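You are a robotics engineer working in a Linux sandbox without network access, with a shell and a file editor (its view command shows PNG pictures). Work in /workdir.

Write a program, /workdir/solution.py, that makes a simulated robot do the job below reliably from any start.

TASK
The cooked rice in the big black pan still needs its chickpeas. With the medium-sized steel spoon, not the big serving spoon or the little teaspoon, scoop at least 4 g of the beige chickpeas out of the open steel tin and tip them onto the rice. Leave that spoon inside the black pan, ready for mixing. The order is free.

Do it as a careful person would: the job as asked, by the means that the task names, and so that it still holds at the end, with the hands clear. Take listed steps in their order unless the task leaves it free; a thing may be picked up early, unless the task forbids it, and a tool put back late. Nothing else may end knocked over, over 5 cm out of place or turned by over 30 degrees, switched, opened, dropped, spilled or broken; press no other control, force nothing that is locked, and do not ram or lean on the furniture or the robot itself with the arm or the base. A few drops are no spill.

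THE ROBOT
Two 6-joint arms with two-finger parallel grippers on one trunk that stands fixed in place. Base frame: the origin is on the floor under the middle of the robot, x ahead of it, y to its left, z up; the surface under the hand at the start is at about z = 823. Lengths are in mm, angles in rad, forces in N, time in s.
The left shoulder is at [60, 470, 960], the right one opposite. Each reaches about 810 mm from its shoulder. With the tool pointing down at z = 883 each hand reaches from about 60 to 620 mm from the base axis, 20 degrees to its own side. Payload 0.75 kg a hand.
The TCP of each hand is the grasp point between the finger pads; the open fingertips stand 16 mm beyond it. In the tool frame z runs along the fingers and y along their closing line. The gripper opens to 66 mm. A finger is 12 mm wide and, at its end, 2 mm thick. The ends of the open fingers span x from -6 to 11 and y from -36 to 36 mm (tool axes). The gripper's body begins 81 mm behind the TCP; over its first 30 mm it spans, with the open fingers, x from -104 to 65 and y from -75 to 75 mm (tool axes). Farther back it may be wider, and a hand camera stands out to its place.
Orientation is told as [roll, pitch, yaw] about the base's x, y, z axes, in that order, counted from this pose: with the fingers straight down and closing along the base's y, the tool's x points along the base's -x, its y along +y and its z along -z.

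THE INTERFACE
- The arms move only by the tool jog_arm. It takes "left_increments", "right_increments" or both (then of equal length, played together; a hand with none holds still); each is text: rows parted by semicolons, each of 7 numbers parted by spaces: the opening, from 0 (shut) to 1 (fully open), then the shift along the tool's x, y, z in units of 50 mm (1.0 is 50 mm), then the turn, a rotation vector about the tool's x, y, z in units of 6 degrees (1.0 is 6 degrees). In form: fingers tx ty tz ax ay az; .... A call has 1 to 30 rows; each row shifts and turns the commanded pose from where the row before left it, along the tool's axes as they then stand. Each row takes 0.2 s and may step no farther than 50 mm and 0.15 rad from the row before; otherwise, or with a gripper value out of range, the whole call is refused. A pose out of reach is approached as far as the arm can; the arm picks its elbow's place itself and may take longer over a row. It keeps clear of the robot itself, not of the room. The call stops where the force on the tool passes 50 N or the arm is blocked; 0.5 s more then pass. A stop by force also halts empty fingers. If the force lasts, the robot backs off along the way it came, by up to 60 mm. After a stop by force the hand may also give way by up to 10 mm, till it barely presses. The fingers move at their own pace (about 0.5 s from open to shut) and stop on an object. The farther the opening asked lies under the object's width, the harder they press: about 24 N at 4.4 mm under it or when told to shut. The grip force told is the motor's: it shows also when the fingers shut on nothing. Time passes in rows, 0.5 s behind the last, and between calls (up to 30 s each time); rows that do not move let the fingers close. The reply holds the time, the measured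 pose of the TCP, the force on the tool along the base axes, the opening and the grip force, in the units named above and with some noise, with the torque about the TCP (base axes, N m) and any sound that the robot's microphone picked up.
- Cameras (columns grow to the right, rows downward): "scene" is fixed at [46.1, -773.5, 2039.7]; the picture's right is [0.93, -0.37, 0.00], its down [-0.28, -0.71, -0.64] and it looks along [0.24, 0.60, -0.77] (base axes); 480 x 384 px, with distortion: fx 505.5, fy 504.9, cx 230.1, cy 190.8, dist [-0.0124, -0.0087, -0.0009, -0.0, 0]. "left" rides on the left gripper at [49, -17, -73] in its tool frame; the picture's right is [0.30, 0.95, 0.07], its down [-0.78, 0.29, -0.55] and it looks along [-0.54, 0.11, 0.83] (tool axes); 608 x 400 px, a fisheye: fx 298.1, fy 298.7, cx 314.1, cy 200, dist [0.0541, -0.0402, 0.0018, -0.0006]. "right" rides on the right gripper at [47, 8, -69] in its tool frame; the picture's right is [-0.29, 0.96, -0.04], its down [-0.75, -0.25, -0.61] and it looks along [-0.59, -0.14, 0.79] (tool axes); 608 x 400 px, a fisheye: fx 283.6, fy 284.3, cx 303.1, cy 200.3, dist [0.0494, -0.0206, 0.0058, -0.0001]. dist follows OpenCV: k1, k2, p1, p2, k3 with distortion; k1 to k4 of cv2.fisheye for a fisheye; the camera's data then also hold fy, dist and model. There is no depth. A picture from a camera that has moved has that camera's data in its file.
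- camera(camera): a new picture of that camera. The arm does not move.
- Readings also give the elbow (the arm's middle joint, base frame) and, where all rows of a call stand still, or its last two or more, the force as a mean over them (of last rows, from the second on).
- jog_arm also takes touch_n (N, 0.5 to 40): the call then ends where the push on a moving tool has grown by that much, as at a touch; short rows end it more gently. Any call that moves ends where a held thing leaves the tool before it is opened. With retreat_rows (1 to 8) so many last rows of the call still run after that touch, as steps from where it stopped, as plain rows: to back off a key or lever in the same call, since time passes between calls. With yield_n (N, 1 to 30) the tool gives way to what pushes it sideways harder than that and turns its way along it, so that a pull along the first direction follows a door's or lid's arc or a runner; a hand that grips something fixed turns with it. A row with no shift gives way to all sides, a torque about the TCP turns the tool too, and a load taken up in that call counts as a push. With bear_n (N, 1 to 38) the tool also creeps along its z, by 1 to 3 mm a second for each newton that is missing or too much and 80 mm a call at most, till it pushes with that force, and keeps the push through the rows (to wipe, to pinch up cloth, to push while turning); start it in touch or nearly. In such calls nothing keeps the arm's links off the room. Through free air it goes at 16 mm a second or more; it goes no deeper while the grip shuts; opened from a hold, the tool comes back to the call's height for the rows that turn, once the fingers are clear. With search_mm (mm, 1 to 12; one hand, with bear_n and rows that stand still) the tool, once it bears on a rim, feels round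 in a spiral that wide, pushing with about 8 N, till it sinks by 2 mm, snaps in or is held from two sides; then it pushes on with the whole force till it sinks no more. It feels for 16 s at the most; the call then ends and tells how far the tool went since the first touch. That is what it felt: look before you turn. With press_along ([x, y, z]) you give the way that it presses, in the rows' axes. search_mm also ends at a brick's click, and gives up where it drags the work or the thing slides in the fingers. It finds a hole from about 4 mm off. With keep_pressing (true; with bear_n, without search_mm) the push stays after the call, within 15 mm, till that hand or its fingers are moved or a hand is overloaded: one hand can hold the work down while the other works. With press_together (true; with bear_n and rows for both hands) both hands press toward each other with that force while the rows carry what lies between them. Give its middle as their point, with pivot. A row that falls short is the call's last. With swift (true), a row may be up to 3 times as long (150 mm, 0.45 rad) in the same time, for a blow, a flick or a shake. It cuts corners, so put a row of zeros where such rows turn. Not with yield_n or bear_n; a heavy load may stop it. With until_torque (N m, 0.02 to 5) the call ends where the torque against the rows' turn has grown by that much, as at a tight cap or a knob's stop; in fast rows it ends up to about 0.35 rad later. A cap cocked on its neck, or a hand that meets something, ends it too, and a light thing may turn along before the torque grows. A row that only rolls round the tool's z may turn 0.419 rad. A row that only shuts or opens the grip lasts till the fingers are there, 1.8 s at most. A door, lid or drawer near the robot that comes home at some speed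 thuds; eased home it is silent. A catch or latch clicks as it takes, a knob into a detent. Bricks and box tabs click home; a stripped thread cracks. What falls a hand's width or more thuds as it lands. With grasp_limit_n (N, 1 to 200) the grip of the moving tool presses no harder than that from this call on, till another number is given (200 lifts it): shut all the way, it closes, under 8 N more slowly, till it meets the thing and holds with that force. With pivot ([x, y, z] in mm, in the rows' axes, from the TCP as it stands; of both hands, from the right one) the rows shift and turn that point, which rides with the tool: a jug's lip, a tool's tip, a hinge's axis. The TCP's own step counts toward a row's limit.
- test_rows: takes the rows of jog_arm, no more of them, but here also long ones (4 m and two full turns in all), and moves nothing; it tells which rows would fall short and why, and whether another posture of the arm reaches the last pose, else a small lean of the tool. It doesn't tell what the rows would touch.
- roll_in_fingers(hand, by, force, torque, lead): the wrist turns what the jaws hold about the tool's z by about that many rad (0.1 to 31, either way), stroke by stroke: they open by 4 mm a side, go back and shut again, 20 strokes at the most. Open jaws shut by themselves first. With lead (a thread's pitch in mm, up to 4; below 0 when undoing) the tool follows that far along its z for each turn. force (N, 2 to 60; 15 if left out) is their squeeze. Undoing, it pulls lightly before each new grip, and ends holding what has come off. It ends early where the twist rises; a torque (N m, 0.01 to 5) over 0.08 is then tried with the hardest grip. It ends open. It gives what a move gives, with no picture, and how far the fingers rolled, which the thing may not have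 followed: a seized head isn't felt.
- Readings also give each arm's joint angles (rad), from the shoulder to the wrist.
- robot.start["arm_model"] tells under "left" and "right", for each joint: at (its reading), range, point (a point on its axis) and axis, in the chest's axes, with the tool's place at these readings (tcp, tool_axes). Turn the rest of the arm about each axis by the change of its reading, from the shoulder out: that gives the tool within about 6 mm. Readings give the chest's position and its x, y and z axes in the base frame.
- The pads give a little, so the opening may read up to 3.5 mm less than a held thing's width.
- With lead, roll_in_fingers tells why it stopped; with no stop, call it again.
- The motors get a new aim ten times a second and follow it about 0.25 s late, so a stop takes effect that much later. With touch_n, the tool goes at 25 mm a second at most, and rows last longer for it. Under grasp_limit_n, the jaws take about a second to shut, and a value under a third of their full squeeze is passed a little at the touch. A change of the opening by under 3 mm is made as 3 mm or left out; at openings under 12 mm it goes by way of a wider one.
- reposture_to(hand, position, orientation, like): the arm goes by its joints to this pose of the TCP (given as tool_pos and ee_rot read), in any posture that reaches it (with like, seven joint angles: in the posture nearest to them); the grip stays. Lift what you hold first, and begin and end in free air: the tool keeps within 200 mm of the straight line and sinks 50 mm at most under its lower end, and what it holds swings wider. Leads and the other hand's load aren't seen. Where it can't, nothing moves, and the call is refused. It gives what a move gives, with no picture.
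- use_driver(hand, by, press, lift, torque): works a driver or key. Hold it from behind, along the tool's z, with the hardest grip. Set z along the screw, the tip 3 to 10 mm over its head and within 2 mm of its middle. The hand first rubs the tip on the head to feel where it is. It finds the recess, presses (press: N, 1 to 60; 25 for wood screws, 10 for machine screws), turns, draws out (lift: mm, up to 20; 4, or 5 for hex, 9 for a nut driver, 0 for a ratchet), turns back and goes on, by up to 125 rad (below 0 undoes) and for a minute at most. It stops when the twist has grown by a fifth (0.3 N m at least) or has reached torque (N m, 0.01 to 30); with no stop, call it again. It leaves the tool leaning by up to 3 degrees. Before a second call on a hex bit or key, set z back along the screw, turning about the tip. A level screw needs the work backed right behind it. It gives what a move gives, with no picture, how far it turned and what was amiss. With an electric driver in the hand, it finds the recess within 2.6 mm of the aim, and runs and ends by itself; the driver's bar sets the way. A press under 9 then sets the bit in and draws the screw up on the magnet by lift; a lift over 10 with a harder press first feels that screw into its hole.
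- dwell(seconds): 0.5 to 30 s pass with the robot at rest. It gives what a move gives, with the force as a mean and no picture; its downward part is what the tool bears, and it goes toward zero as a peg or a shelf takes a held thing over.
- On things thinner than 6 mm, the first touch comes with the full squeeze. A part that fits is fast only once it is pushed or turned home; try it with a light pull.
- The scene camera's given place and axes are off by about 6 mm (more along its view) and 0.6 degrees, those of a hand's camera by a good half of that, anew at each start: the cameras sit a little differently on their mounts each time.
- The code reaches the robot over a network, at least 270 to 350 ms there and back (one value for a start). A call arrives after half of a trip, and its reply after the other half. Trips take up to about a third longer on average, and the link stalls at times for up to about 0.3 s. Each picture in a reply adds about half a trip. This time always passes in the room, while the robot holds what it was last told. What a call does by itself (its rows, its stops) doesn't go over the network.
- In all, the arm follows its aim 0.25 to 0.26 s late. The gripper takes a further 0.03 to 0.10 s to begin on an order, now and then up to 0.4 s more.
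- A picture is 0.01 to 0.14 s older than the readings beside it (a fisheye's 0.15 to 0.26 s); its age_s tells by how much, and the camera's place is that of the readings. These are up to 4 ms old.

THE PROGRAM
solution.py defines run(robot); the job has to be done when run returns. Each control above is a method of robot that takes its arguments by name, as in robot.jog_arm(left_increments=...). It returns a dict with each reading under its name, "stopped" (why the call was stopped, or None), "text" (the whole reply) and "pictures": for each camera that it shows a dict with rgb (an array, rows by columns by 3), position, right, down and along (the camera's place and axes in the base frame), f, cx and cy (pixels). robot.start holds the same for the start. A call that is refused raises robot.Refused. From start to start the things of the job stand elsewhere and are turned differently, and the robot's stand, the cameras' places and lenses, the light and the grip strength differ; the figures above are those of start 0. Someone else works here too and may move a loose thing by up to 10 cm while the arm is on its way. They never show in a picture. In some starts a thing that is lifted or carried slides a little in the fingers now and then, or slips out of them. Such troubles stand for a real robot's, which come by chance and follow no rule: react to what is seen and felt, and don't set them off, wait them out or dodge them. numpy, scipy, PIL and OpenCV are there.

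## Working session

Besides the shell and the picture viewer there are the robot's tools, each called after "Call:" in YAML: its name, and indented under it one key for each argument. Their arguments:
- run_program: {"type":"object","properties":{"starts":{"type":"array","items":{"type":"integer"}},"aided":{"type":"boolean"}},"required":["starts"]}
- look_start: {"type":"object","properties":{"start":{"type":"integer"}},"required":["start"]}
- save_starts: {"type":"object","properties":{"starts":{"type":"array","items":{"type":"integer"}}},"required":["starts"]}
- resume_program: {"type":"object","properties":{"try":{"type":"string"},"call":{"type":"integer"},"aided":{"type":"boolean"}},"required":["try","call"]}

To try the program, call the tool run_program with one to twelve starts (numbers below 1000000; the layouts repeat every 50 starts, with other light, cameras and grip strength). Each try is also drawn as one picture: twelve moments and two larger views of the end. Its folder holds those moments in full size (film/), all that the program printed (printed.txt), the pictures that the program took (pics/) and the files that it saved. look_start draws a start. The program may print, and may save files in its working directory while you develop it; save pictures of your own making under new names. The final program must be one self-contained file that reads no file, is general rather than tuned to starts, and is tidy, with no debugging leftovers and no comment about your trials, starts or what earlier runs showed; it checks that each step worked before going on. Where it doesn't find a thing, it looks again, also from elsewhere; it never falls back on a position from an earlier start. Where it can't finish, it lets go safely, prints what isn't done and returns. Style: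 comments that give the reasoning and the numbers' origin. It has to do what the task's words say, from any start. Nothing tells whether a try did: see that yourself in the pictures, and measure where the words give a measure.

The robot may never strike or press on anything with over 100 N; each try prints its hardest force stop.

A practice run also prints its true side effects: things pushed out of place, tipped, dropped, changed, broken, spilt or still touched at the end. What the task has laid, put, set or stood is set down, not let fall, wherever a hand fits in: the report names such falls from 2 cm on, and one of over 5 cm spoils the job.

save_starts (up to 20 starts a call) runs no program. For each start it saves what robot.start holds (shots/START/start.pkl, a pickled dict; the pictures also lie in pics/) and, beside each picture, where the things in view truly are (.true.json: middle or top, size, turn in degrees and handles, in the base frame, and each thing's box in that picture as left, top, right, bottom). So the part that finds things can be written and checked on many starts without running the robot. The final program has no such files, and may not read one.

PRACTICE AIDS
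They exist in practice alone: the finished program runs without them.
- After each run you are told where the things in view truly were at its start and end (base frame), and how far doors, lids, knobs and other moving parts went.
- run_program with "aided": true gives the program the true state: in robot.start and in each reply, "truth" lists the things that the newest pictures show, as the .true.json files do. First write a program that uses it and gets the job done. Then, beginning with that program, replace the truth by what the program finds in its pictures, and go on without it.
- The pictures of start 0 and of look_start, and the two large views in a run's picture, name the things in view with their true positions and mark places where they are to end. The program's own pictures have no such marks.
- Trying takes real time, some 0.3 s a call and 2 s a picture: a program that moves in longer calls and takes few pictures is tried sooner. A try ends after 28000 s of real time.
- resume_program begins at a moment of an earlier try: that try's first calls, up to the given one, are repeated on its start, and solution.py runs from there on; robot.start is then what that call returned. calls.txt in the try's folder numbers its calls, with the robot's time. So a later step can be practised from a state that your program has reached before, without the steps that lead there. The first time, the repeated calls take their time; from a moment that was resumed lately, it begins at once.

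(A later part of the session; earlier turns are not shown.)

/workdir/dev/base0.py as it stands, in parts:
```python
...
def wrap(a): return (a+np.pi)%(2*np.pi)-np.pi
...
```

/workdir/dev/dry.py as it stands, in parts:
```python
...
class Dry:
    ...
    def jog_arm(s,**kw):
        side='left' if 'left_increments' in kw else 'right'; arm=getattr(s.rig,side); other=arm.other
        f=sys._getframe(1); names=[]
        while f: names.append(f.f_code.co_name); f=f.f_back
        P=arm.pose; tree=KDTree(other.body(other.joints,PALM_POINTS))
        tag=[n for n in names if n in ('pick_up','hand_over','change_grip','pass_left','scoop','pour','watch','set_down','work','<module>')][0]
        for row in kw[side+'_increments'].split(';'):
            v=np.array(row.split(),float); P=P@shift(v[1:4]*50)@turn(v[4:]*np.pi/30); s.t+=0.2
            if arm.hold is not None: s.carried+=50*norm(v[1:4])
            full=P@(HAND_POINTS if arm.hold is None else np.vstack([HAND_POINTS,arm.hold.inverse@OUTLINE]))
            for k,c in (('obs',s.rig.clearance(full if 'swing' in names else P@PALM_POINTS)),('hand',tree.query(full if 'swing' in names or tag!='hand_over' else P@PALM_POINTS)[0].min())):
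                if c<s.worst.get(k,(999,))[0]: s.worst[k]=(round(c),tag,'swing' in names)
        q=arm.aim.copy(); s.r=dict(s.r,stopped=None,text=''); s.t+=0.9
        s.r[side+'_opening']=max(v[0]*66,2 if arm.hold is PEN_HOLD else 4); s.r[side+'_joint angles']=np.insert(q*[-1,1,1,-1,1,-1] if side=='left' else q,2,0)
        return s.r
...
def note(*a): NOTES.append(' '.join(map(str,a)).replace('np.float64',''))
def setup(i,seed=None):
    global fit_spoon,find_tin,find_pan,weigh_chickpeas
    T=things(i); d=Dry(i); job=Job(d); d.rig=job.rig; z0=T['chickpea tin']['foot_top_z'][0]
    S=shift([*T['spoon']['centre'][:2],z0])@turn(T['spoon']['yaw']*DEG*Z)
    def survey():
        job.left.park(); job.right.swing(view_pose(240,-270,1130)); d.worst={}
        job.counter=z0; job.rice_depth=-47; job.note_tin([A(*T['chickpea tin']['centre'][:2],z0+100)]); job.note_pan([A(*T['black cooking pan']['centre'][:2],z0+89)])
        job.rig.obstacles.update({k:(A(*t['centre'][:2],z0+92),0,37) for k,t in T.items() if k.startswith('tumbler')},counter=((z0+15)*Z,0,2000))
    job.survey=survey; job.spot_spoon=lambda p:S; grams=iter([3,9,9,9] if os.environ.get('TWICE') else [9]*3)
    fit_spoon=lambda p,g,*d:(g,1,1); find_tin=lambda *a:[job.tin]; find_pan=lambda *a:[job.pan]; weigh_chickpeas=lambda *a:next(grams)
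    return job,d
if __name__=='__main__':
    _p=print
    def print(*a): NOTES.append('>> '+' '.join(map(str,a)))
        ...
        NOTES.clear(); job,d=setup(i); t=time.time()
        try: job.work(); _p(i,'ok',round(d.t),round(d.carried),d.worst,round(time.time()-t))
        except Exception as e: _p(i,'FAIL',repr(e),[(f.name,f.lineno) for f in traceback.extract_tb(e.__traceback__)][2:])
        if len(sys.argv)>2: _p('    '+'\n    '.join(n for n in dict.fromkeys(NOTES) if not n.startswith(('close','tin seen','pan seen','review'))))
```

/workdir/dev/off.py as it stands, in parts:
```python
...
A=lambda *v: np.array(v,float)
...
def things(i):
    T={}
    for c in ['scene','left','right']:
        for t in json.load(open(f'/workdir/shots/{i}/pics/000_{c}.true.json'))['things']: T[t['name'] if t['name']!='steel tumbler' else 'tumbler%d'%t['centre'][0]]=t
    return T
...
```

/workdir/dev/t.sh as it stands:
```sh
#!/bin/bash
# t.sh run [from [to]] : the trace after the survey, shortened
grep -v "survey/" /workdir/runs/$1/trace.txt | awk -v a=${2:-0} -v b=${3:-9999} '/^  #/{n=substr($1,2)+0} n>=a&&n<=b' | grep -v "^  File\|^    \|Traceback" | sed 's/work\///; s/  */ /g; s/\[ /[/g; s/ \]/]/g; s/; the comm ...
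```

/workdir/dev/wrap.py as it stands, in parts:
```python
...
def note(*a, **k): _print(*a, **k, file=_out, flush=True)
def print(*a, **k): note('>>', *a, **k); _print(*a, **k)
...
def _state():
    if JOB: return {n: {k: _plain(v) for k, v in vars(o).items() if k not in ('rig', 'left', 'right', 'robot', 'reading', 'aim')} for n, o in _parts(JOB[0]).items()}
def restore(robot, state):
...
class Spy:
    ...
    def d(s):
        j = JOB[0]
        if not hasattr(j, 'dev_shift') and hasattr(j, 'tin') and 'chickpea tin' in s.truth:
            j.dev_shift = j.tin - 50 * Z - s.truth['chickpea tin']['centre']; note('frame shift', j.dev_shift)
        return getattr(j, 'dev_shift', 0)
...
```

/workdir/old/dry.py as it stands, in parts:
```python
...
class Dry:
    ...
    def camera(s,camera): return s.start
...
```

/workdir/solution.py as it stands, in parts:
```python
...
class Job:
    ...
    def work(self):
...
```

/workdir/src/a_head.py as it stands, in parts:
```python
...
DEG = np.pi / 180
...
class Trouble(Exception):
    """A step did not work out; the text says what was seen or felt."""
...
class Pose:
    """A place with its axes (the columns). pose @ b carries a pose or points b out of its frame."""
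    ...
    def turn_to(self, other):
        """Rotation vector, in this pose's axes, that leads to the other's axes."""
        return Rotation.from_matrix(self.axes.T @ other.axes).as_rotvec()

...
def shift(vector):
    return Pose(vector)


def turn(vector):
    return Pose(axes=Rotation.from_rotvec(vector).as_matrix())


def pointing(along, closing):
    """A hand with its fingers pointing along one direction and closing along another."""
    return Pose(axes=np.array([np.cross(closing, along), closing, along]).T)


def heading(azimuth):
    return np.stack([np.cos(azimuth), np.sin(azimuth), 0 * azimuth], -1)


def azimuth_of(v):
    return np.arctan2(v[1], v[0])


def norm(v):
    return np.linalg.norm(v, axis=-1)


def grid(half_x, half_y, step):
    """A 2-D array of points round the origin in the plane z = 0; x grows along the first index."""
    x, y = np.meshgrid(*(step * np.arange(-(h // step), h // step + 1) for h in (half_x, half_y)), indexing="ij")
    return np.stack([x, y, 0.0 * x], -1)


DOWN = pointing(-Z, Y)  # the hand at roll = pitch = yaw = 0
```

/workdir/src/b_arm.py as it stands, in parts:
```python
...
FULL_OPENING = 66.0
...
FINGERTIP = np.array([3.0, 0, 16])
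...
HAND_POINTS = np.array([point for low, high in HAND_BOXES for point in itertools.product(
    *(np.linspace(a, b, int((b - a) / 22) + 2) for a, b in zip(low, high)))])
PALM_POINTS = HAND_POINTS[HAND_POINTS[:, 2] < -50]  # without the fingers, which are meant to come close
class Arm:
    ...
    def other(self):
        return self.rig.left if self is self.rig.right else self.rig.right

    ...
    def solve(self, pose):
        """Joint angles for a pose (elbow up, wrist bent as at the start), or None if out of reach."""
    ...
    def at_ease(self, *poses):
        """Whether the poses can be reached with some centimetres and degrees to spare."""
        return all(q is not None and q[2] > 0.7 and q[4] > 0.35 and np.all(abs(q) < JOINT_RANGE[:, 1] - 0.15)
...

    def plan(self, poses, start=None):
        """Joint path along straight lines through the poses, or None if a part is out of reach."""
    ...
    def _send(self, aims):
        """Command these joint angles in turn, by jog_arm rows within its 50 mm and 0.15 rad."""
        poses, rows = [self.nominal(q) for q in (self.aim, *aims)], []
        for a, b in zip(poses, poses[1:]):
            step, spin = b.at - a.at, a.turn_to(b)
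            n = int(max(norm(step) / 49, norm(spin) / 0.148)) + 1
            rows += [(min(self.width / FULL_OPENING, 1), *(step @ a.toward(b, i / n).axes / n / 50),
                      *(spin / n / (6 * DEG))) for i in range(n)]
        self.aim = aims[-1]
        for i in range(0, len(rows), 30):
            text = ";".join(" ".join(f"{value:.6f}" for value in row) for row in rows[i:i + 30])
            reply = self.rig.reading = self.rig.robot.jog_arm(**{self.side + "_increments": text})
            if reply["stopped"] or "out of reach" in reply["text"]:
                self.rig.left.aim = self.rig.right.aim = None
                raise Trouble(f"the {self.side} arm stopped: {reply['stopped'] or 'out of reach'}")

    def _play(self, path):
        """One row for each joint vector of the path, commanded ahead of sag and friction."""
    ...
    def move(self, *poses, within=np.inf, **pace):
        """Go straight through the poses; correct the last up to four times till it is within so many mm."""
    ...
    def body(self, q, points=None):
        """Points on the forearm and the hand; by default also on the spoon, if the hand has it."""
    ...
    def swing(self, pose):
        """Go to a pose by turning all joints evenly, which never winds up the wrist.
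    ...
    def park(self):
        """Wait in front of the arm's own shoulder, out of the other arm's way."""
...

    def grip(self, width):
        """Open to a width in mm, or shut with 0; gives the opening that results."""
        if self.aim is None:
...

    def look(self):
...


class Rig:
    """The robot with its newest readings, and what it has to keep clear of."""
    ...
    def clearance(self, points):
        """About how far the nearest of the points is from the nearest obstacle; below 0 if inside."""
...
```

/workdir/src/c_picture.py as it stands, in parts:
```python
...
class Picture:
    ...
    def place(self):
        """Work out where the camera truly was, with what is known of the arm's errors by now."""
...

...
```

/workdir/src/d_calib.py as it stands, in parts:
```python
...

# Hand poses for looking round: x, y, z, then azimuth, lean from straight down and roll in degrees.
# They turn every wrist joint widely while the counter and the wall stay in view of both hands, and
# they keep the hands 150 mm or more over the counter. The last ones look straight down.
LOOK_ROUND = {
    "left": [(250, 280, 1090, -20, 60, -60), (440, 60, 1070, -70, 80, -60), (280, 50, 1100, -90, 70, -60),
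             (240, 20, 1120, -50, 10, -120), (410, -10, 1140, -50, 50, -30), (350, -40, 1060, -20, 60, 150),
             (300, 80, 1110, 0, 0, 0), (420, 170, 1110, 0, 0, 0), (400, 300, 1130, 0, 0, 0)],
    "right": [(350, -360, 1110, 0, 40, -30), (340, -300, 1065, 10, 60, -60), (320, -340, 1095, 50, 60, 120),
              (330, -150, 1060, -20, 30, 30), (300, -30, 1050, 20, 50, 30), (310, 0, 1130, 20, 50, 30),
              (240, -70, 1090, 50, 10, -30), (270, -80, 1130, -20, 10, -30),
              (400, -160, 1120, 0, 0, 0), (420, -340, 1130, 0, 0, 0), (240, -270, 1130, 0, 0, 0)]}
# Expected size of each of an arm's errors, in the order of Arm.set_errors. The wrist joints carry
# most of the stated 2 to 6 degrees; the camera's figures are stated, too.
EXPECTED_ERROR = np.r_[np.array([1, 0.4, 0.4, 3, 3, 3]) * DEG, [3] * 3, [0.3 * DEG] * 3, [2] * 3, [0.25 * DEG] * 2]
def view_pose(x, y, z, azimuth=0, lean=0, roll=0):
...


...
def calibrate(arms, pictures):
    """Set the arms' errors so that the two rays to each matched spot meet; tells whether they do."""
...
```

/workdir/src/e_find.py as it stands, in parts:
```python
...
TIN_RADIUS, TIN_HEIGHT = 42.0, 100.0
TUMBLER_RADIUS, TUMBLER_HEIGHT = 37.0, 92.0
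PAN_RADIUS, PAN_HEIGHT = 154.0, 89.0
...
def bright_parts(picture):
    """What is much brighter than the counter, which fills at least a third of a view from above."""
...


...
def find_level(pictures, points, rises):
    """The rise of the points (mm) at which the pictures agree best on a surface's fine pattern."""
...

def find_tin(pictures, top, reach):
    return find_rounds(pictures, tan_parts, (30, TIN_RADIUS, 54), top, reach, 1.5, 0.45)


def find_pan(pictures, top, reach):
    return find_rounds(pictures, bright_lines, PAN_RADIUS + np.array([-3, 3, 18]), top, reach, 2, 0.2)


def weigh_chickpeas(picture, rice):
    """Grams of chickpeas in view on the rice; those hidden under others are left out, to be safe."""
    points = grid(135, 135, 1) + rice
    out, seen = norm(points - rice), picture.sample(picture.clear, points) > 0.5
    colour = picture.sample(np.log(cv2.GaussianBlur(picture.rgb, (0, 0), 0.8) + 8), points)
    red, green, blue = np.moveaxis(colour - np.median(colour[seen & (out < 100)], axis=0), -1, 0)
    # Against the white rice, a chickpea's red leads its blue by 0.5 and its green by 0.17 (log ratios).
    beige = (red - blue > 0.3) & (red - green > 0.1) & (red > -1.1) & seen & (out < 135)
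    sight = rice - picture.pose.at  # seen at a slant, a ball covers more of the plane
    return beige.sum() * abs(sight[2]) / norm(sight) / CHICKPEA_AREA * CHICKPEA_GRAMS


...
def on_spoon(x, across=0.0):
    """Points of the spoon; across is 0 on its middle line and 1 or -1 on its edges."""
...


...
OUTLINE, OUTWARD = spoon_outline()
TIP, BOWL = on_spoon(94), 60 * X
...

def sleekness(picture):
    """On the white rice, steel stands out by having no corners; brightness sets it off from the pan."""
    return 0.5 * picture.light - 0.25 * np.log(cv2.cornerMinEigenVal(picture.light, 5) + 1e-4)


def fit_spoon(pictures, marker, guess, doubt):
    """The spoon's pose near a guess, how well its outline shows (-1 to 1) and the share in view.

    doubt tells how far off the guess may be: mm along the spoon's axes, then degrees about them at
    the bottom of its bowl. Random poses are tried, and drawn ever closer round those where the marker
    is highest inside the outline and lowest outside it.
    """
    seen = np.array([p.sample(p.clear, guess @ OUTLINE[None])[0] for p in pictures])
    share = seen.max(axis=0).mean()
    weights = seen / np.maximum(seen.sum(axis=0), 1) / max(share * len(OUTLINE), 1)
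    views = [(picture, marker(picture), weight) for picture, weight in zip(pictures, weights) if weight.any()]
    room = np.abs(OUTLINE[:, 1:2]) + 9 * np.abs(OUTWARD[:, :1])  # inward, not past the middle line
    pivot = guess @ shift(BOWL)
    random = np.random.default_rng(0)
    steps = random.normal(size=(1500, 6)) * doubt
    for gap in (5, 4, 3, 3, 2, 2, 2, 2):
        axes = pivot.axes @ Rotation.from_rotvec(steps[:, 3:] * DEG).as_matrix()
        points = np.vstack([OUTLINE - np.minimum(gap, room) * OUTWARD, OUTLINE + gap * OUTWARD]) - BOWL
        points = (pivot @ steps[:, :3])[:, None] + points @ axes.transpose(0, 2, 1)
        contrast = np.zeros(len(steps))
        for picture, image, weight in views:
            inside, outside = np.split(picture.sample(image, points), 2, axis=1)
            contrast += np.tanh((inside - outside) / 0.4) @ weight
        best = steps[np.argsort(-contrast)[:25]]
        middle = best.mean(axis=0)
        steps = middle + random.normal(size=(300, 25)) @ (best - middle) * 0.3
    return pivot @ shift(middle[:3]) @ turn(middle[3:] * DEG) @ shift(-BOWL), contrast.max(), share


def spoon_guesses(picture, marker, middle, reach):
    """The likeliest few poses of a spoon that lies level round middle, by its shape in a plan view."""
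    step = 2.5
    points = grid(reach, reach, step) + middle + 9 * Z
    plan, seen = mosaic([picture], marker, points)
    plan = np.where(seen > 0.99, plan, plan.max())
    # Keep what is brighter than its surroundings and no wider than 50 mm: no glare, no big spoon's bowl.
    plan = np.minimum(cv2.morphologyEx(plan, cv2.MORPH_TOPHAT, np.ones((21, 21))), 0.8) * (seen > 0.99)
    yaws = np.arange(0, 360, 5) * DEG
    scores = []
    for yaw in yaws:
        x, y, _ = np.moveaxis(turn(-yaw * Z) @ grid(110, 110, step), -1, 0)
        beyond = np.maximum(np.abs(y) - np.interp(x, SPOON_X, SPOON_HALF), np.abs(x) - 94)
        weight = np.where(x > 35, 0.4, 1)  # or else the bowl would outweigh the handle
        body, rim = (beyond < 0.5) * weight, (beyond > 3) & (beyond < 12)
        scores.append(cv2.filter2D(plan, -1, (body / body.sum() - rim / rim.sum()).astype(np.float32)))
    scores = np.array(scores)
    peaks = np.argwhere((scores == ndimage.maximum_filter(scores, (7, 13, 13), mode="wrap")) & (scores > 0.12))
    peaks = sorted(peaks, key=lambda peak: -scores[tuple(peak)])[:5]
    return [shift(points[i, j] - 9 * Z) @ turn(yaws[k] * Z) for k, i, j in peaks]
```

View /tmp/m.png

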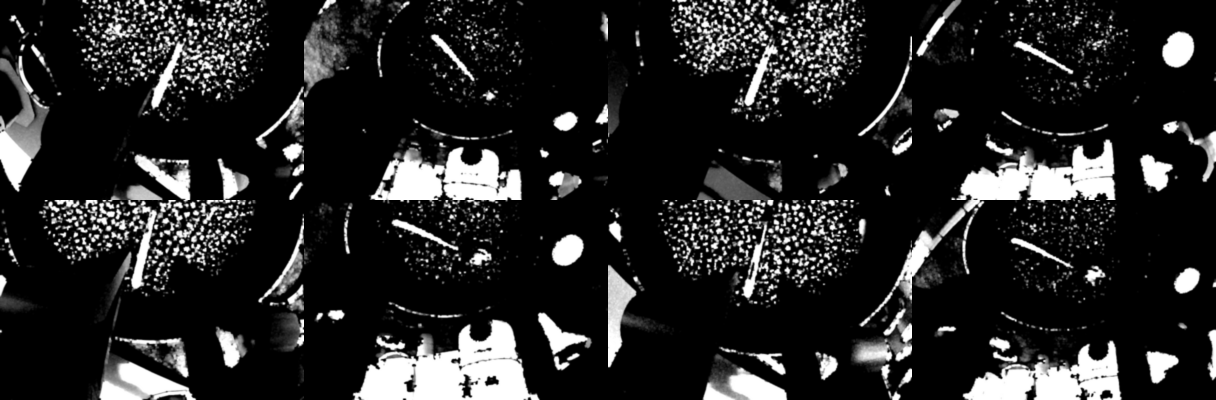

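```bash
cd /workdir && python - <<'E'
p='src/e_find.py'; s=open(p).read()
a=s.index('def sleekness'); b=s.index('def fit_spoon')
s=s[:a]+'''def sleekness(picture):
    """On the white rice, steel stands out by being smooth: grains are 10 to 100 times as rich in corners."""
    corners = np.log10(np.abs(cv2.cornerMinEigenVal(picture.light, 5)) + 1e-6)
    sleek = np.clip((-2.3 - corners) / 0.6, 0, 1) * bright_parts(picture)
    return cv2.GaussianBlur(cv2.dilate(sleek, np.ones((3, 3))), (0, 0), 1)


'''+s[b:]
s+='''

def find_spoon(pictures, marker, middle, reach, least):
    """The pose of the medium spoon within reach of middle, or None if nothing fits by the least asked.

    Its tail may lie higher or lower than its bowl: on the pan's wall, or over the counter's edge.
    """
    fits = [fit_spoon(pictures, marker, guess, (6, 4, 0, 0, 2, 3)) for picture in pictures
            for guess in spoon_guesses(picture, marker, middle, reach)]
    pose, contrast, share = max(fits, key=lambda fit: fit[1] * fit[2], default=(None, 0, 0))
    note('spot', pose and (pose.at, Rotation.from_matrix(pose.axes).as_euler('ZYX', True)), round(contrast, 2), share, sorted(round(float(f[1] * f[2]), 2) for f in fits if norm(f[0].at - pose.at) > 15 or f[0].x @ pose.x < 0.9)[-2:])
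    return pose if contrast * share > least else None
'''
s=s.replace("points = grid(reach, reach, step) + middle + 9 * Z","points = grid(reach + 100, reach + 100, step) + middle + 9 * Z")
s=s.replace("    scores = np.array(scores)\n","    scores = np.array(scores) * (norm(points - middle) < reach)\n")
open(p,'w').write(s)

p='src/d_calib.py'; s=open(p).read()
a=s.index('# Hand poses for looking round'); b=s.index('# Expected size')
s=s[:a]+'''# Hand poses for looking round: x, y, z, then azimuth, lean from straight down and roll in degrees.
# They keep the hands 150 mm or more over the counter. The slanted ones turn every wrist joint widely
# while the counter and the wall stay in view of both hands; the others cover what the arms can reach.
SLANTED_VIEWS = {
    "left": [(250, 280, 1090, -20, 60, -60), (440, 60, 1070, -70, 80, -60), (280, 50, 1100, -90, 70, -60),
             (240, 20, 1120, -50, 10, -120), (410, -10, 1140, -50, 50, -30), (350, -40, 1060, -20, 60, 150)],
    "right": [(350, -360, 1110, 0, 40, -30), (340, -300, 1065, 10, 60, -60), (320, -340, 1095, 50, 60, 120),
              (330, -150, 1060, -20, 30, 30), (300, -30, 1050, 20, 50, 30), (310, 0, 1130, 20, 50, 30),
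              (240, -70, 1090, 50, 10, -30), (270, -80, 1130, -20, 10, -30)]}
PLAN_VIEWS = {
    "left": [(300, 80, 1110), (420, 170, 1110), (400, 300, 1130), (260, 260, 1140)],
    "right": [(250, -130, 1130), (400, -160, 1120), (420, -340, 1130), (240, -270, 1130), (250, -400, 1130)]}
'''+s[b:]
open(p,'w').write(s)

p='src/b_arm.py'; s=open(p).read()
s=s.replace('''                self.rig.left.aim = self.rig.right.aim = None
''','''                self.rig.left.aim = self.rig.right.aim = None
                if "left the tool" in str(reply["stopped"]):
                    self.hold = None
''')
open(p,'w').write(s)
E
cat > src/f_job.py <<'E'


# ------------------------------------------------------------------ the job

def attitude(azimuth, pitch=0, roll=0):
    """Axes from angles in degrees; with a positive pitch, x points downward."""
    return Pose(axes=Rotation.from_euler("ZYX", [azimuth, pitch, roll], degrees=True).as_matrix())


def hold_at(x, hand, depth):
    """The tool's pose in the spoon's frame, with the fingertips depth mm past the spoon's point x."""
    return shift(on_spoon(x)) @ hand @ shift(depth * Z - FINGERTIP)


def backed(pose, distance):
    return pose @ shift(-distance * Z)


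def raised(pose, height):
    return shift(height * Z) @ pose


# Grips on the spoon. Two that follow each other lie 30 mm or more apart, as a finger is 12 mm wide.
# It is picked up by its waist, which stands highest and out of which the squeeze cannot drive it.
WAIST = 22
# The left hand takes it by its faces, where the handle rises by 10 degrees. That hand comes in 20
# degrees from below, to clear the right hand's rail, and its squeeze then rolls the spoon square.
SLANT_HOLD, FLAT_HOLD = (hold_at(-16, attitude(0, -10, roll) @ attitude(-10) @ pointing(-Y, Z), 7) for roll in (-20, 0))
PEN_HOLD = hold_at(-46, attitude(0, -4) @ pointing(X, -Z), 0)  # 140 mm stick out, for a tin 100 mm deep
EDGE_HOLD = hold_at(-16, attitude(180) @ DOWN, 9)  # from above, so that it can be laid down flat
# Attitudes of the spoon that suit both wrists when it changes hands, the best first.
FLAT_MEETINGS = [(azimuth, 10, roll) for roll in (45, 25) for azimuth in (0, -15, 15)]
EDGE_MEETINGS = [(azimuth, pitch) for pitch in (20, 35) for azimuth in (40, 55, 25, 70, 10)]

# Ways of the spoon's tip: mm ahead of and over a point, then its pitch and its roll in degrees.
# In the tin they count from the middle of its foot. The spoon goes in steeply, sweeps across the
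# bottom to the far wall, and climbs that wall, so that the chickpeas cannot roll off, while it levels
# out as far as the near rim lets the handle. It leaves the wall under the rim: what falls, falls back.
HOVER = [(0, 150, 50), (0, 125, 60)]
ENTER = [(0, 112, 72), (-3, 45, 72)]
DIG = [(0, 28, 70), (8, 16, 66), (24, 15, 57), (38, 19, 50), (40, 32, 45), (40, 51, 36), (40, 76, 20),
       (38, 85, 14), (27, 90, 12), (24, 100, 6), (20, 125, -2)]
LEAVE = [(10, 165, -6), (0, 200, -6)]
CARRY = (0, 190, -6)  # over the rice; the hand hangs 115 mm lower than the tip and still clears the tin
# How far short of the pan's middle to pour, and the last tilt. A far pan is out of reach for a steep
# spoon, which is then emptied over its side. The rice reaches 120 mm from the middle.
POURS = [(15, (52,)), (40, (52,)), (60, (52,)), (60, (45, 40)), (75, (38, 60))]
ENOUGH = 5.5  # grams: the 4 g asked for, and a margin as they are only estimated
SCOOPS, ATTEMPTS = 4, 8  # at the most


class Job:
    def __init__(self, robot):
        self.rig = Rig(robot)
        self.arms = self.left, self.right = self.rig.left, self.rig.right
        self.counter = None  # its height
        self.tin = self.pan = self.rice = None  # the middles of their tops
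        self.free_place = None  # where the spoon was taken off the counter
        self.grams, self.scoops = 0.0, 0

    # Looking

    def look_round(self, attempt):
        """Pictures from above, from a little elsewhere at each attempt; the first also calibrate."""
        aside = shift(10 * attempt * heading(2.4 * attempt))
        pictures = []
        for arm in self.arms:
            arm.other.park()
            arm.width = FULL_OPENING
            for view in SLANTED_VIEWS[arm.side] * (self.counter is None) + PLAN_VIEWS[arm.side]:
                if arm.solve(aside @ view_pose(*view)) is not None:
                    arm.swing(aside @ view_pose(*view))
                    pictures.append(arm.look())
        if self.counter is None and not calibrate(self.arms, pictures):
            raise Trouble("the pictures of the two hands do not fit together")
        return [picture for picture in pictures if picture.tool.z[2] < -0.8]

    def survey(self, pictures):
        """Find the counter, about 820 mm high, and on it the tin, the pan and the tumblers beside the tin."""
        self.counter = 820 + find_level(pictures, grid(120, 200, 2) + [460, -250, 820], range(-25, 26))
        level = self.counter * Z
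        self.rig.obstacles = {"counter": (level + 15 * Z, 0, 2000)}  # with the cutlery on it
        self.note_tin(find_tin(pictures, level + [430, -100, TIN_HEIGHT], (250, 330)))
        pan = find_pan(pictures, level + [470, 200, PAN_HEIGHT], (220, 300))
        self.note_pan(pan, find_level(pictures, grid(60, 60, 1.5) + pan, range(-70, -20)) * Z)
        for number, top in enumerate(find_tumblers(pictures, level + [490, -200, TUMBLER_HEIGHT], (230, 320))):
            if norm(top - self.tin) > 60:
                self.rig.obstacles[f"tumbler {number}"] = (top, 0, TUMBLER_RADIUS)
        note('counter', self.counter, 'tin', self.tin, 'rice', self.rice, self.rice[2] - self.counter, [v[0] for k, v in self.rig.obstacles.items() if 'tum' in k])

    def note_tin(self, top):
        self.tin = top
        self.rig.obstacles["tin"] = (top, 0, TIN_RADIUS)

    def note_pan(self, top, down_to_rice):
        """Its two handles stand 25 mm over and 35 mm outside the rim; they are taken to be all round."""
        self.pan, self.rice = top, top + down_to_rice
        self.rig.obstacles.update(rice=(self.rice, 0, PAN_RADIUS), wall=(top, PAN_RADIUS - 15, PAN_RADIUS),
                                  handles=(top + 25 * Z, PAN_RADIUS, PAN_RADIUS + 35))

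    def watch(self, target, distance):
        """Have a point so far from the left camera, 22 degrees off the fingers' line, where they hide nothing."""
        eye = np.array([50, 0, -70]) + distance * (turn(-22 * DEG * Y) @ Z)
        self.left.width = FULL_OPENING
        for lean in range(10, 61, 5):
            pose = view_pose(*target, azimuth_of(target - self.left.shoulder) / DEG, lean) @ shift(-eye)
            if self.left.solve(pose) is not None:
                return self.left.swing(pose)
        raise Trouble("the left hand cannot look into the pan")

    def review_hold(self, arm, marker):
        """See from the other hand how the spoon has slid and swung between the flat of the fingers."""
        seen, contrast, share = fit_spoon([arm.other.look()], marker, arm.spoon, (4, 8, 0, 0, 0, 4))
        note('review', (arm.spoon.inverse @ seen).at, arm.spoon.turn_to(seen) / DEG, round(contrast, 2), round(share, 2))
        if contrast > 0.55:
            arm.hold = seen.inverse @ arm.pose

    # Taking, passing on and laying down the spoon

    def fetch_spoon(self, pictures):
        """Take the spoon from the counter or, if it slipped out there, from the pan."""
        # The outline fits the two other spoons by 0.6 at the most; in the pan only its handle shows.
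        for arm, y in ((self.right, -260), (self.left, 200)):
            spoon = find_spoon([p for p in pictures if p.arm is arm], brightness, [440, y, self.counter], 300, 0.64)
            if spoon:
                self.free_place = spoon
                return self.pick_up(spoon, brightness, 0.45)
        spoon = find_spoon([p for p in pictures if p.arm is self.left], sleekness, self.rice, 110, 0.35)
        if not spoon:
            raise Trouble("the spoon is not in view")
        self.pick_up(spoon, sleekness, 0.2)

    def choose_hold(self, spoon):
        """An arm and its grip on the lying spoon, leaning no more than the things nearby call for."""
        options = []
        for arm, yaw, pitch, roll in itertools.product(self.arms, (180, 0), range(-40, 41, 10), range(-20, 21, 10)):
            hold = hold_at(WAIST, attitude(0, pitch, roll) @ attitude(yaw) @ DOWN, 11.5)
            way = [backed(spoon @ hold, distance) for distance in (130, 80, 40, 0)]
            if all(arm.solve(pose) is not None for pose in way):
                room = min(*(self.rig.clearance(pose @ PALM_POINTS) for pose in way),
                           *(self.rig.clearance(pose @ hold.inverse @ OUTLINE) + 8 for pose in way[:3]))
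                # A roll twists the spoon in the grip. At yaw 0, the fingers hide the bowl from the camera.
                cost = abs(pitch) + 2 * abs(roll) + 12 * (yaw == 0) + 8 * max(0, 14 - room)
                options.append((cost + 0.1 * norm(spoon.at - arm.shoulder), arm, hold))
        if not options:
            raise Trouble("the spoon lies out of reach")
        return min(options, key=lambda option: option[0])[1:]

    def pick_up(self, spoon, marker, least):
        """Go down to the spoon, look on the way and once more before the fingers shut, and lift it."""
        arm, hold = self.choose_hold(spoon)
        note('hold', arm.side, Rotation.from_matrix((hold @ DOWN.inverse).axes).as_euler('YXZ', True))
        arm.swing(backed(spoon @ hold, 130))
        for height, arm.width in ((50, 40), (0, 28), (0, 28)):
            if norm(backed(spoon @ hold, height).at - arm.pose.at) > 3:
                arm.move(backed(spoon @ hold, height), within=2 + height / 10, speed=70 + height)
                seen, contrast, share = fit_spoon([arm.look()], marker, spoon, (3, 3, 0, 0, 0, 1.5))
                note('close', (spoon.inverse @ seen).at, spoon.turn_to(seen) / DEG, round(contrast, 2), round(share, 2))
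                if contrast < least or norm(seen.at - spoon.at) > 12:
                    raise Trouble("the spoon is no longer where it was")
                spoon = seen
        self.shut_on_spoon(arm, hold)
        arm.move(backed(spoon @ hold, 130), speed=80)
        if arm.opening < 2.4:  # the handle reads 3 mm or more across its edges and 2 mm at most across its faces
            raise Trouble("the spoon has rolled in the fingers")

    def shut_on_spoon(self, arm, hold):
        if arm.grip(0) < 0.6:
            raise Trouble(f"the {arm.side} fingers shut on nothing")
        arm.hold = hold

    def let_go(self, arm, width):
        arm.hold = None
        arm.grip(width)
        arm.move(backed(arm.pose, 80), speed=100)

    def offer(self, giver, place, attitudes, grips):
        """Hold the spoon near a place so that the arms can come and go for these further grips."""
        def fits(spoon):
            return all(arm.at_ease(pose) and self.rig.clearance(arm.body(arm.solve(pose), PALM_POINTS)) > 20
                       for arm, hold in [(giver, giver.hold), *grips]
                       for pose in (spoon @ hold, backed(spoon @ hold, 85)))

        # Nearer to the robot counts double, as a spoon that slips out there may miss the counter.
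        options = [(norm(aside) + max(0, -aside[0]) + 10 * rank, shift(place + aside) @ attitude(*angles))
                   for aside in grid(240, 240, 30).reshape(-1, 3) for rank, angles in enumerate(attitudes)]
        for cost, spoon in sorted(options, key=lambda option: option[0]):
            if fits(spoon):
                note('meeting', spoon.at - place, Rotation.from_matrix(spoon.axes).as_euler('ZYX', True), round(cost))
                return giver.swing(spoon @ giver.hold)
        raise Trouble("the hands cannot meet")

    def take_over(self, taker, hold, marker=None):
        """Take the spoon from the other hand; with a marker, after a look from over its bowl."""
        giver = taker.other
        taker.width = 44
        if marker:
            taker.swing(backed(giver.spoon @ shift(25 * X) @ hold, 80))
            self.review_hold(giver, marker)
        else:
            taker.swing(backed(giver.spoon @ hold, 80))
        taker.move(backed(giver.spoon @ hold, 40), giver.spoon @ hold, within=1.8, speed=80)
        self.shut_on_spoon(taker, hold)
        self.let_go(giver, 44)

    def take_like_a_pen(self):
        left, right = self.arms
        if right.hold:
            self.offer(right, [self.pan[0], -140, self.counter + 205], FLAT_MEETINGS,
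                       [(left, SLANT_HOLD), (right, SLANT_HOLD @ FLAT_HOLD.inverse @ PEN_HOLD)])
            self.take_over(left, SLANT_HOLD)
            left.hold = FLAT_HOLD
            self.review_hold(left, brightness)
        else:
            self.offer(left, self.rice + 120 * Z, EDGE_MEETINGS, [(right, PEN_HOLD)])
        self.take_over(right, PEN_HOLD)

    def pass_to_left(self):
        self.offer(self.right, self.rice + 120 * Z, EDGE_MEETINGS,
                   [(self.left, EDGE_HOLD), (self.left, shift(25 * X) @ EDGE_HOLD)])
        self.take_over(self.left, EDGE_HOLD, sleekness)

    def set_down(self, arm, place):
        """Lay the spoon at about that pose, as level as the grip allows, and only then let go."""
        toward = heading(azimuth_of(arm.shoulder - place.at))
        tilts = [(0, 0), (20, 0), (35, 0), (45, 0), (0, -40), (0, -60)]
        for tilt, yaw, nearer in itertools.product(tilts, (0, 30, -30, 60, -60, 120, -120, 180), (0, 20, 40)):
            spoon = shift(nearer * toward) @ place @ attitude(yaw, *tilt)
            spoon = raised(spoon, place.at[2] - (spoon @ OUTLINE)[:, 2].min())
            rest = spoon @ arm.hold
            if (arm.plan([backed(rest, 90), raised(rest, -3)]) is not None
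                    and self.rig.clearance(np.vstack([rest @ PALM_POINTS, raised(spoon, 25) @ OUTLINE])) > 3):
                note('rest', tilt, yaw, nearer)
                arm.swing(backed(rest, 70))
                arm.move(backed(rest, 12), speed=80)
                arm.move(raised(rest, -1), speed=25)
                return self.let_go(arm, 28)
        raise Trouble("there is no way to lay the spoon down")

    # Scooping and pouring

    def spoon_way(self, frame, stations):
        """Poses of the right hand that put the spoon's tip at the stations, counted from the frame."""
        return [frame @ shift([ahead, 0, height]) @ attitude(0, *tilt) @ shift(-TIP) @ self.right.hold
                for ahead, height, *tilt in stations]

    def choose_frame(self, foot, stations):
        """A frame at the foot, turned so that the wrist stays bent and the hand clear; or None."""
        for offset in (-25, -15, -35, 20, 30, -45, -8, 0):
            frame = shift(foot) @ turn((azimuth_of(foot - self.right.shoulder) + offset * DEG) * Z)
            way = self.spoon_way(frame, stations)
            path = self.right.plan(way)
            if path is not None and path[:, 4].min() > 0.3 and all(self.rig.clearance(p @ HAND_POINTS) > 5 for p in way):
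                note('way', foot, offset, stations[3])
                return frame

    def scoop(self):
        right = self.right
        for _ in range(3):  # the tin may have been moved
            frame = self.choose_frame(self.tin - TIN_HEIGHT * Z, HOVER + ENTER + DIG + LEAVE)
            if not frame:
                raise Trouble("the tin is out of reach")
            above, hover = self.spoon_way(frame, HOVER)
            if norm(hover.at - right.pose.at) < 12:
                break
            right.swing(above)
            right.move(hover)
            old = self.tin  # dev
            self.note_tin(find_tin([right.look()], self.tin, (120, 120)))
            note('tin seen', self.tin - old)
        right.move(*self.spoon_way(frame, ENTER), speed=60)
        note('tin again', [t - self.tin for t in find_rounds([right.look()], tan_parts, (30, TIN_RADIUS, 54), self.tin, (120, 120), 1.5, 0.45)])
        right.move(*self.spoon_way(frame, DIG), speed=28, spin=0.2)
        right.move(*self.spoon_way(frame, LEAVE), speed=50, spin=0.2)
        self.scoops += 1

    def pouring_way(self):
        toward = heading(azimuth_of(self.rice - self.right.shoulder))
        for short, tilt in POURS:
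            stations = [CARRY, (0, 130, 8), (0, 60, 25), (0, 35, 38), (0, 35, *tilt), (0, 80, 35), (-110, 100, 35)]
            frame = self.choose_frame(self.rice - short * toward, stations)
            if frame:
                return self.spoon_way(frame, stations)
        raise Trouble("the pan is out of reach")

    def pour(self):
        """Carry the spoonful over the pan, tip it out close over the rice, and draw the spoon back."""
        right = self.right
        over = self.pouring_way()[0]
        right.move(raised(right.pose, over.at[2] - right.pose.at[2]), over, speed=80, spin=0.3)
        old = self.pan  # dev
        self.note_pan(find_pan([self.left.look()], self.pan, (120, 120)), self.rice - self.pan)
        note('pan seen', self.pan - old)
        way = self.pouring_way()
        right.move(*way[:-2], speed=60, spin=0.4)
        right.move(*way[-2:], speed=100, spin=0.4)

    # The whole of it

    def attempt(self, number):
        """Do what is left of the job, beginning with empty hands."""
        pictures = self.look_round(number)
        self.survey(pictures)
        self.fetch_spoon(pictures)
        while self.right.hold or (self.grams < ENOUGH and self.scoops < SCOOPS):
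            self.take_like_a_pen()
            self.watch(self.rice, 380)
            if self.grams < ENOUGH:
                self.scoop()
                self.pour()
                self.grams = weigh_chickpeas(self.left.look(), self.rice)
                print(f"About {self.grams:.1f} g of chickpeas are on the rice.")
            self.pass_to_left()
        self.set_down(self.left, shift(self.rice) @ turn(azimuth_of(self.left.spoon.x) * Z))
        self.right.park()
        self.watch(self.rice, 300)
        if not find_spoon([self.left.look()], sleekness, self.rice, 80, 0.3):
            raise Trouble("the spoon does not show in the pan")

    def free_hands(self):
        """After trouble: the empty hands back out, then the spoon is laid down, and both arms wait aside."""
        for arm in sorted(self.arms, key=lambda arm: arm.hold is not None):
            clear = raised(arm.pose, max(0, self.counter + 290 - arm.pose.at[2])) if arm.hold else backed(arm.pose, 80)
            if not arm.hold:
                arm.grip(max(arm.width, 28))
            if arm.plan([clear], arm.joints) is not None:
                arm.move(clear, speed=80)
            if arm.hold:
                self.set_down(arm, self.free_place if arm is self.right else shift(self.rice))
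            arm.park()


def run(robot):
    job = Job(robot)
    laid = False
    for number in range(ATTEMPTS + 1):
        try:
            if number:
                job.free_hands()
            if number < ATTEMPTS:
                job.attempt(number)
                laid = True
                break
        except Trouble as trouble:
            print(f"Trouble: {trouble}.")
    if job.grams < 4:
        print("Not done: 4 g of chickpeas have not been seen on the rice.")
    print("The spoon lies in the pan." if laid else "Not done: the spoon has not been laid in the pan.")
E
python - <<'E'
p='/workdir/src/e_find.py'; s=open(p).read()
a=s.index('def find_tin'); b=s.index('def weigh_chickpeas')
s=s[:a]+'''def find_tin(pictures, top, reach):
    for found in find_rounds(pictures, tan_parts, (30, TIN_RADIUS, 54), top, reach, 1.5, 0.45):
        return found
    raise Trouble("the tin is not in view")


def find_pan(pictures, top, reach):
    for found in find_rounds(pictures, bright_lines, PAN_RADIUS + np.array([-3, 3, 18]), top, reach, 2, 0.2):
        return found
    raise Trouble("the pan is not in view")


def find_tumblers(pictures, top, reach):
    return find_rounds(pictures, bright_parts, (26, TUMBLER_RADIUS, 48), top, reach, 2, 0.42)


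'''+s[b:]
open(p,'w').write(s)
p='/workdir/dev/dry.py'; s=open(p).read()
s=s.replace("('pick_up','hand_over','change_grip','pass_left',","('pick_up','take_over','offer','free_hands','attempt',").replace("tag!='hand_over'","tag!='take_over'")
a=s.index('def setup'); b=s.index("if __name__")
s=s[:a]+'''def setup(i,seed=None):
    global fit_spoon,find_tin,find_pan,weigh_chickpeas,find_spoon
    T=things(i); d=Dry(i); job=Job(d); d.rig=job.rig; z0=T['chickpea tin']['foot_top_z'][0]
    S=shift([*T['spoon']['centre'][:2],z0])@turn(T['spoon']['yaw']*DEG*Z)
    def survey(p=None):
        job.left.park(); job.right.swing(view_pose(250,-400,1130)); d.worst={}
        job.counter=z0; job.note_tin(A(*T['chickpea tin']['centre'][:2],z0+100)); job.note_pan(A(*T['black cooking pan']['centre'][:2],z0+89),-47*Z)
        job.rig.obstacles.update({k:(A(*t['centre'][:2],z0+92),0,37) for k,t in T.items() if k.startswith('tumbler')},counter=((z0+15)*Z,0,2000))
    job.survey=survey; job.look_round=lambda n:[]; find_spoon=lambda *p:S; grams=iter([3,9,9,9] if os.environ.get('TWICE') else [9]*3)
    fit_spoon=lambda p,m,g,*d:(g,1,1); find_tin=lambda *a:job.tin; find_pan=lambda *a:job.pan; weigh_chickpeas=lambda *a:next(grams)
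    return job,d
find_rounds=lambda *a:[]
'''+s[b:]
s=s.replace("job.work()","job.attempt(0)").replace("'tin seen',","'tin ',")
open(p,'w').write(s)
p='/workdir/dev/wrap.py'; s=open(p).read()
s=s.replace("('rig', 'left', 'right',","('rig', 'arms', 'left', 'right',")
open(p,'w').write(s)
E
cd /workdir; sed -i 's/grep -v "survey\/"/grep -v "look_round\/"/; s/s\/work\\\/\/\//s\/attempt\\\/\/\//' dev/t.sh; cat dev/t.sh | tail -1 | cut -c1-250
export OMP_NUM_THREADS=1; (TWICE=1 python dev/dry.py "range(20)" v > /tmp/a.txt & TWICE=1 python dev/dry.py "range(20,40)" v > /tmp/b.txt; wait; cat /tmp/a.txt /tmp/b.txt | grep -v "^  " | grep -v "(31, 'take"; cat /tmp/a.txt /tmp/b.txt | grep "rest" | sort | uniq -c; head -12 /tmp/a.txt)
```

```text
grep -v "look_round/" /workdir/runs/$1/trace.txt | awk -v a=${2:-0} -v b=${3:-9999} '/^  #/{n=substr($1,2)+0} n>=a&&n<=b' | grep -v "^  File\|^    \|Traceback" | sed 's/attempt\///; s/  */ /g; s/\[ /[/g; s/ \]/]/g; s/; the commanded pose.*//' | cut -
0 ok 209 2748 {'obs': (10, 'scoop', False), 'hand': (32, 'take_over', False)} 3
1 ok 204 3141 {'obs': (10, 'scoop', False), 'hand': (5, 'attempt', True)} 2
2 ok 198 3023 {'obs': (10, 'scoop', False), 'hand': (2, 'attempt', True)} 2
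3 ok 230 3348 {'obs': (10, 'scoop', False), 'hand': (2, 'attempt', True)} 3
4 ok 208 2778 {'obs': (10, 'scoop', False), 'hand': (32, 'take_over', False)} 2
5 ok 207 2881 {'obs': (10, 'scoop', False), 'hand': (32, 'take_over', False)} 3
6 ok 207 3384 {'obs': (10, 'scoop', False), 'hand': (15, 'take_over', False)} 2
7 ok 197 3089 {'obs': (10, 'scoop', False), 'hand': (6, 'attempt', True)} 2
8 ok 204 3199 {'obs': (10, 'scoop', False), 'hand': (4, 'attempt', True)} 2
9 ok 199 3155 {'obs': (10, 'scoop', False), 'hand': (5, 'attempt', True)} 2
10 ok 200 3046 {'obs': (10, 'scoop', False), 'hand': (4, 'attempt', True)} 2
11 ok 196 2993 {'obs': (10, 'scoop', False), 'hand': (2, 'attempt', True)} 2
12 ok 208 3131 {'obs': (10, 'scoop', False), 'hand': (6, 'attempt', True)} 2
13 ok 201 3257 {'obs': (10, 'scoop', False), 'hand': (8, 'attempt', True)} 2
14 ok 208 3139 {'obs': (10, 'scoop', False), 'hand': (8, 'attempt', True)} 2
15 ok 209 3034 {'obs': (10, 'scoop', False), 'hand': (4, 'attempt', True)} 2
16 ok 207 3125 {'obs': (10, 'scoop', False), 'hand': (5, 'attempt', True)} 2
17 ok 201 2634 {'obs': (10, 'scoop', False), 'hand': (32, 'take_over', False)} 2
18 ok 206 2826 {'obs': (10, 'scoop', False), 'hand': (32, 'take_over', False)} 3
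19 ok 204 3265 {'obs': (10, 'scoop', False), 'hand': (5, 'attempt', True)} 2
20 ok 201 3160 {'obs': (10, 'scoop', False), 'hand': (3, 'attempt', True)} 2
21 ok 198 3205 {'obs': (10, 'scoop', False), 'hand': (7, 'attempt', True)} 2
22 ok 195 2831 {'obs': (10, 'scoop', False), 'hand': (8, 'attempt', True)} 2
23 ok 206 2798 {'obs': (10, 'scoop', False), 'hand': (32, 'take_over', False)} 3
24 ok 196 2948 {'obs': (10, 'scoop', False), 'hand': (5, 'attempt', True)} 2
25 ok 195 3014 {'obs': (10, 'scoop', False), 'hand': (5, 'attempt', True)} 2
26 ok 192 3192 {'obs': (10, 'scoop', False), 'hand': (2, 'attempt', True)} 2
27 ok 194 2761 {'obs': (10, 'scoop', False), 'hand': (32, 'take_over', False)} 2
28 ok 209 3127 {'obs': (10, 'scoop', False), 'hand': (7, 'attempt', True)} 2
29 ok 199 3215 {'obs': (10, 'scoop', False), 'hand': (15, 'attempt', True)} 2
30 ok 202 3187 {'obs': (10, 'scoop', False), 'hand': (3, 'attempt', True)} 2
31 ok 205 3054 {'obs': (10, 'scoop', False), 'hand': (2, 'attempt', True)} 2
32 ok 197 2971 {'obs': (10, 'scoop', False), 'hand': (5, 'attempt', True)} 2
33 ok 199 2728 {'obs': (10, 'scoop', False), 'hand': (16, 'attempt', True)} 2
34 ok 191 2719 {'obs': (10, 'scoop', False), 'hand': (9, 'attempt', True)} 2
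35 ok 201 3136 {'obs': (10, 'scoop', False), 'hand': (6, 'attempt', True)} 2
36 ok 206 2920 {'obs': (10, 'scoop', False), 'hand': (5, 'attempt', True)} 2
37 ok 206 3237 {'obs': (10, 'scoop', False), 'hand': (3, 'attempt', True)} 2
38 ok 195 2833 {'obs': (10, 'scoop', False), 'hand': (6, 'attempt', True)} 2
39 ok 212 3392 {'obs': (10, 'scoop', False), 'hand': (5, 'attempt', True)} 2
      1     rest (0, 0) -30 40
     31     rest (0, 0) 0 0
      5     rest (0, 0) 0 20
      3     rest (0, 0) 0 40
0 ok 209 2748 {'obs': (10, 'scoop', False), 'hand': (32, 'take_over', False)} 3
    hold right [  0.   0. 180.]
    meeting [-90.  30.   0.] [-0. 10. 25.] 215
    way [490.  -2. 823.] -15 (-3, 45, 72)
    way [435.8 262.3 865. ] -15 (0, 35, 38)
    >> About 3.0 g of chickpeas are on the rice.
    meeting [-60. -90.   0.] [40. 20.  0.] 168
    meeting [ -30. -120.    0.] [40. 20.  0.] 154
    >> About 9.0 g of chickpeas are on the rice.
    rest (0, 0) 0 0
1 ok 204 3141 {'obs': (10, 'scoop', False), 'hand': (5, 'attempt', True)} 2
    hold right [  0.   0. 180.]
```

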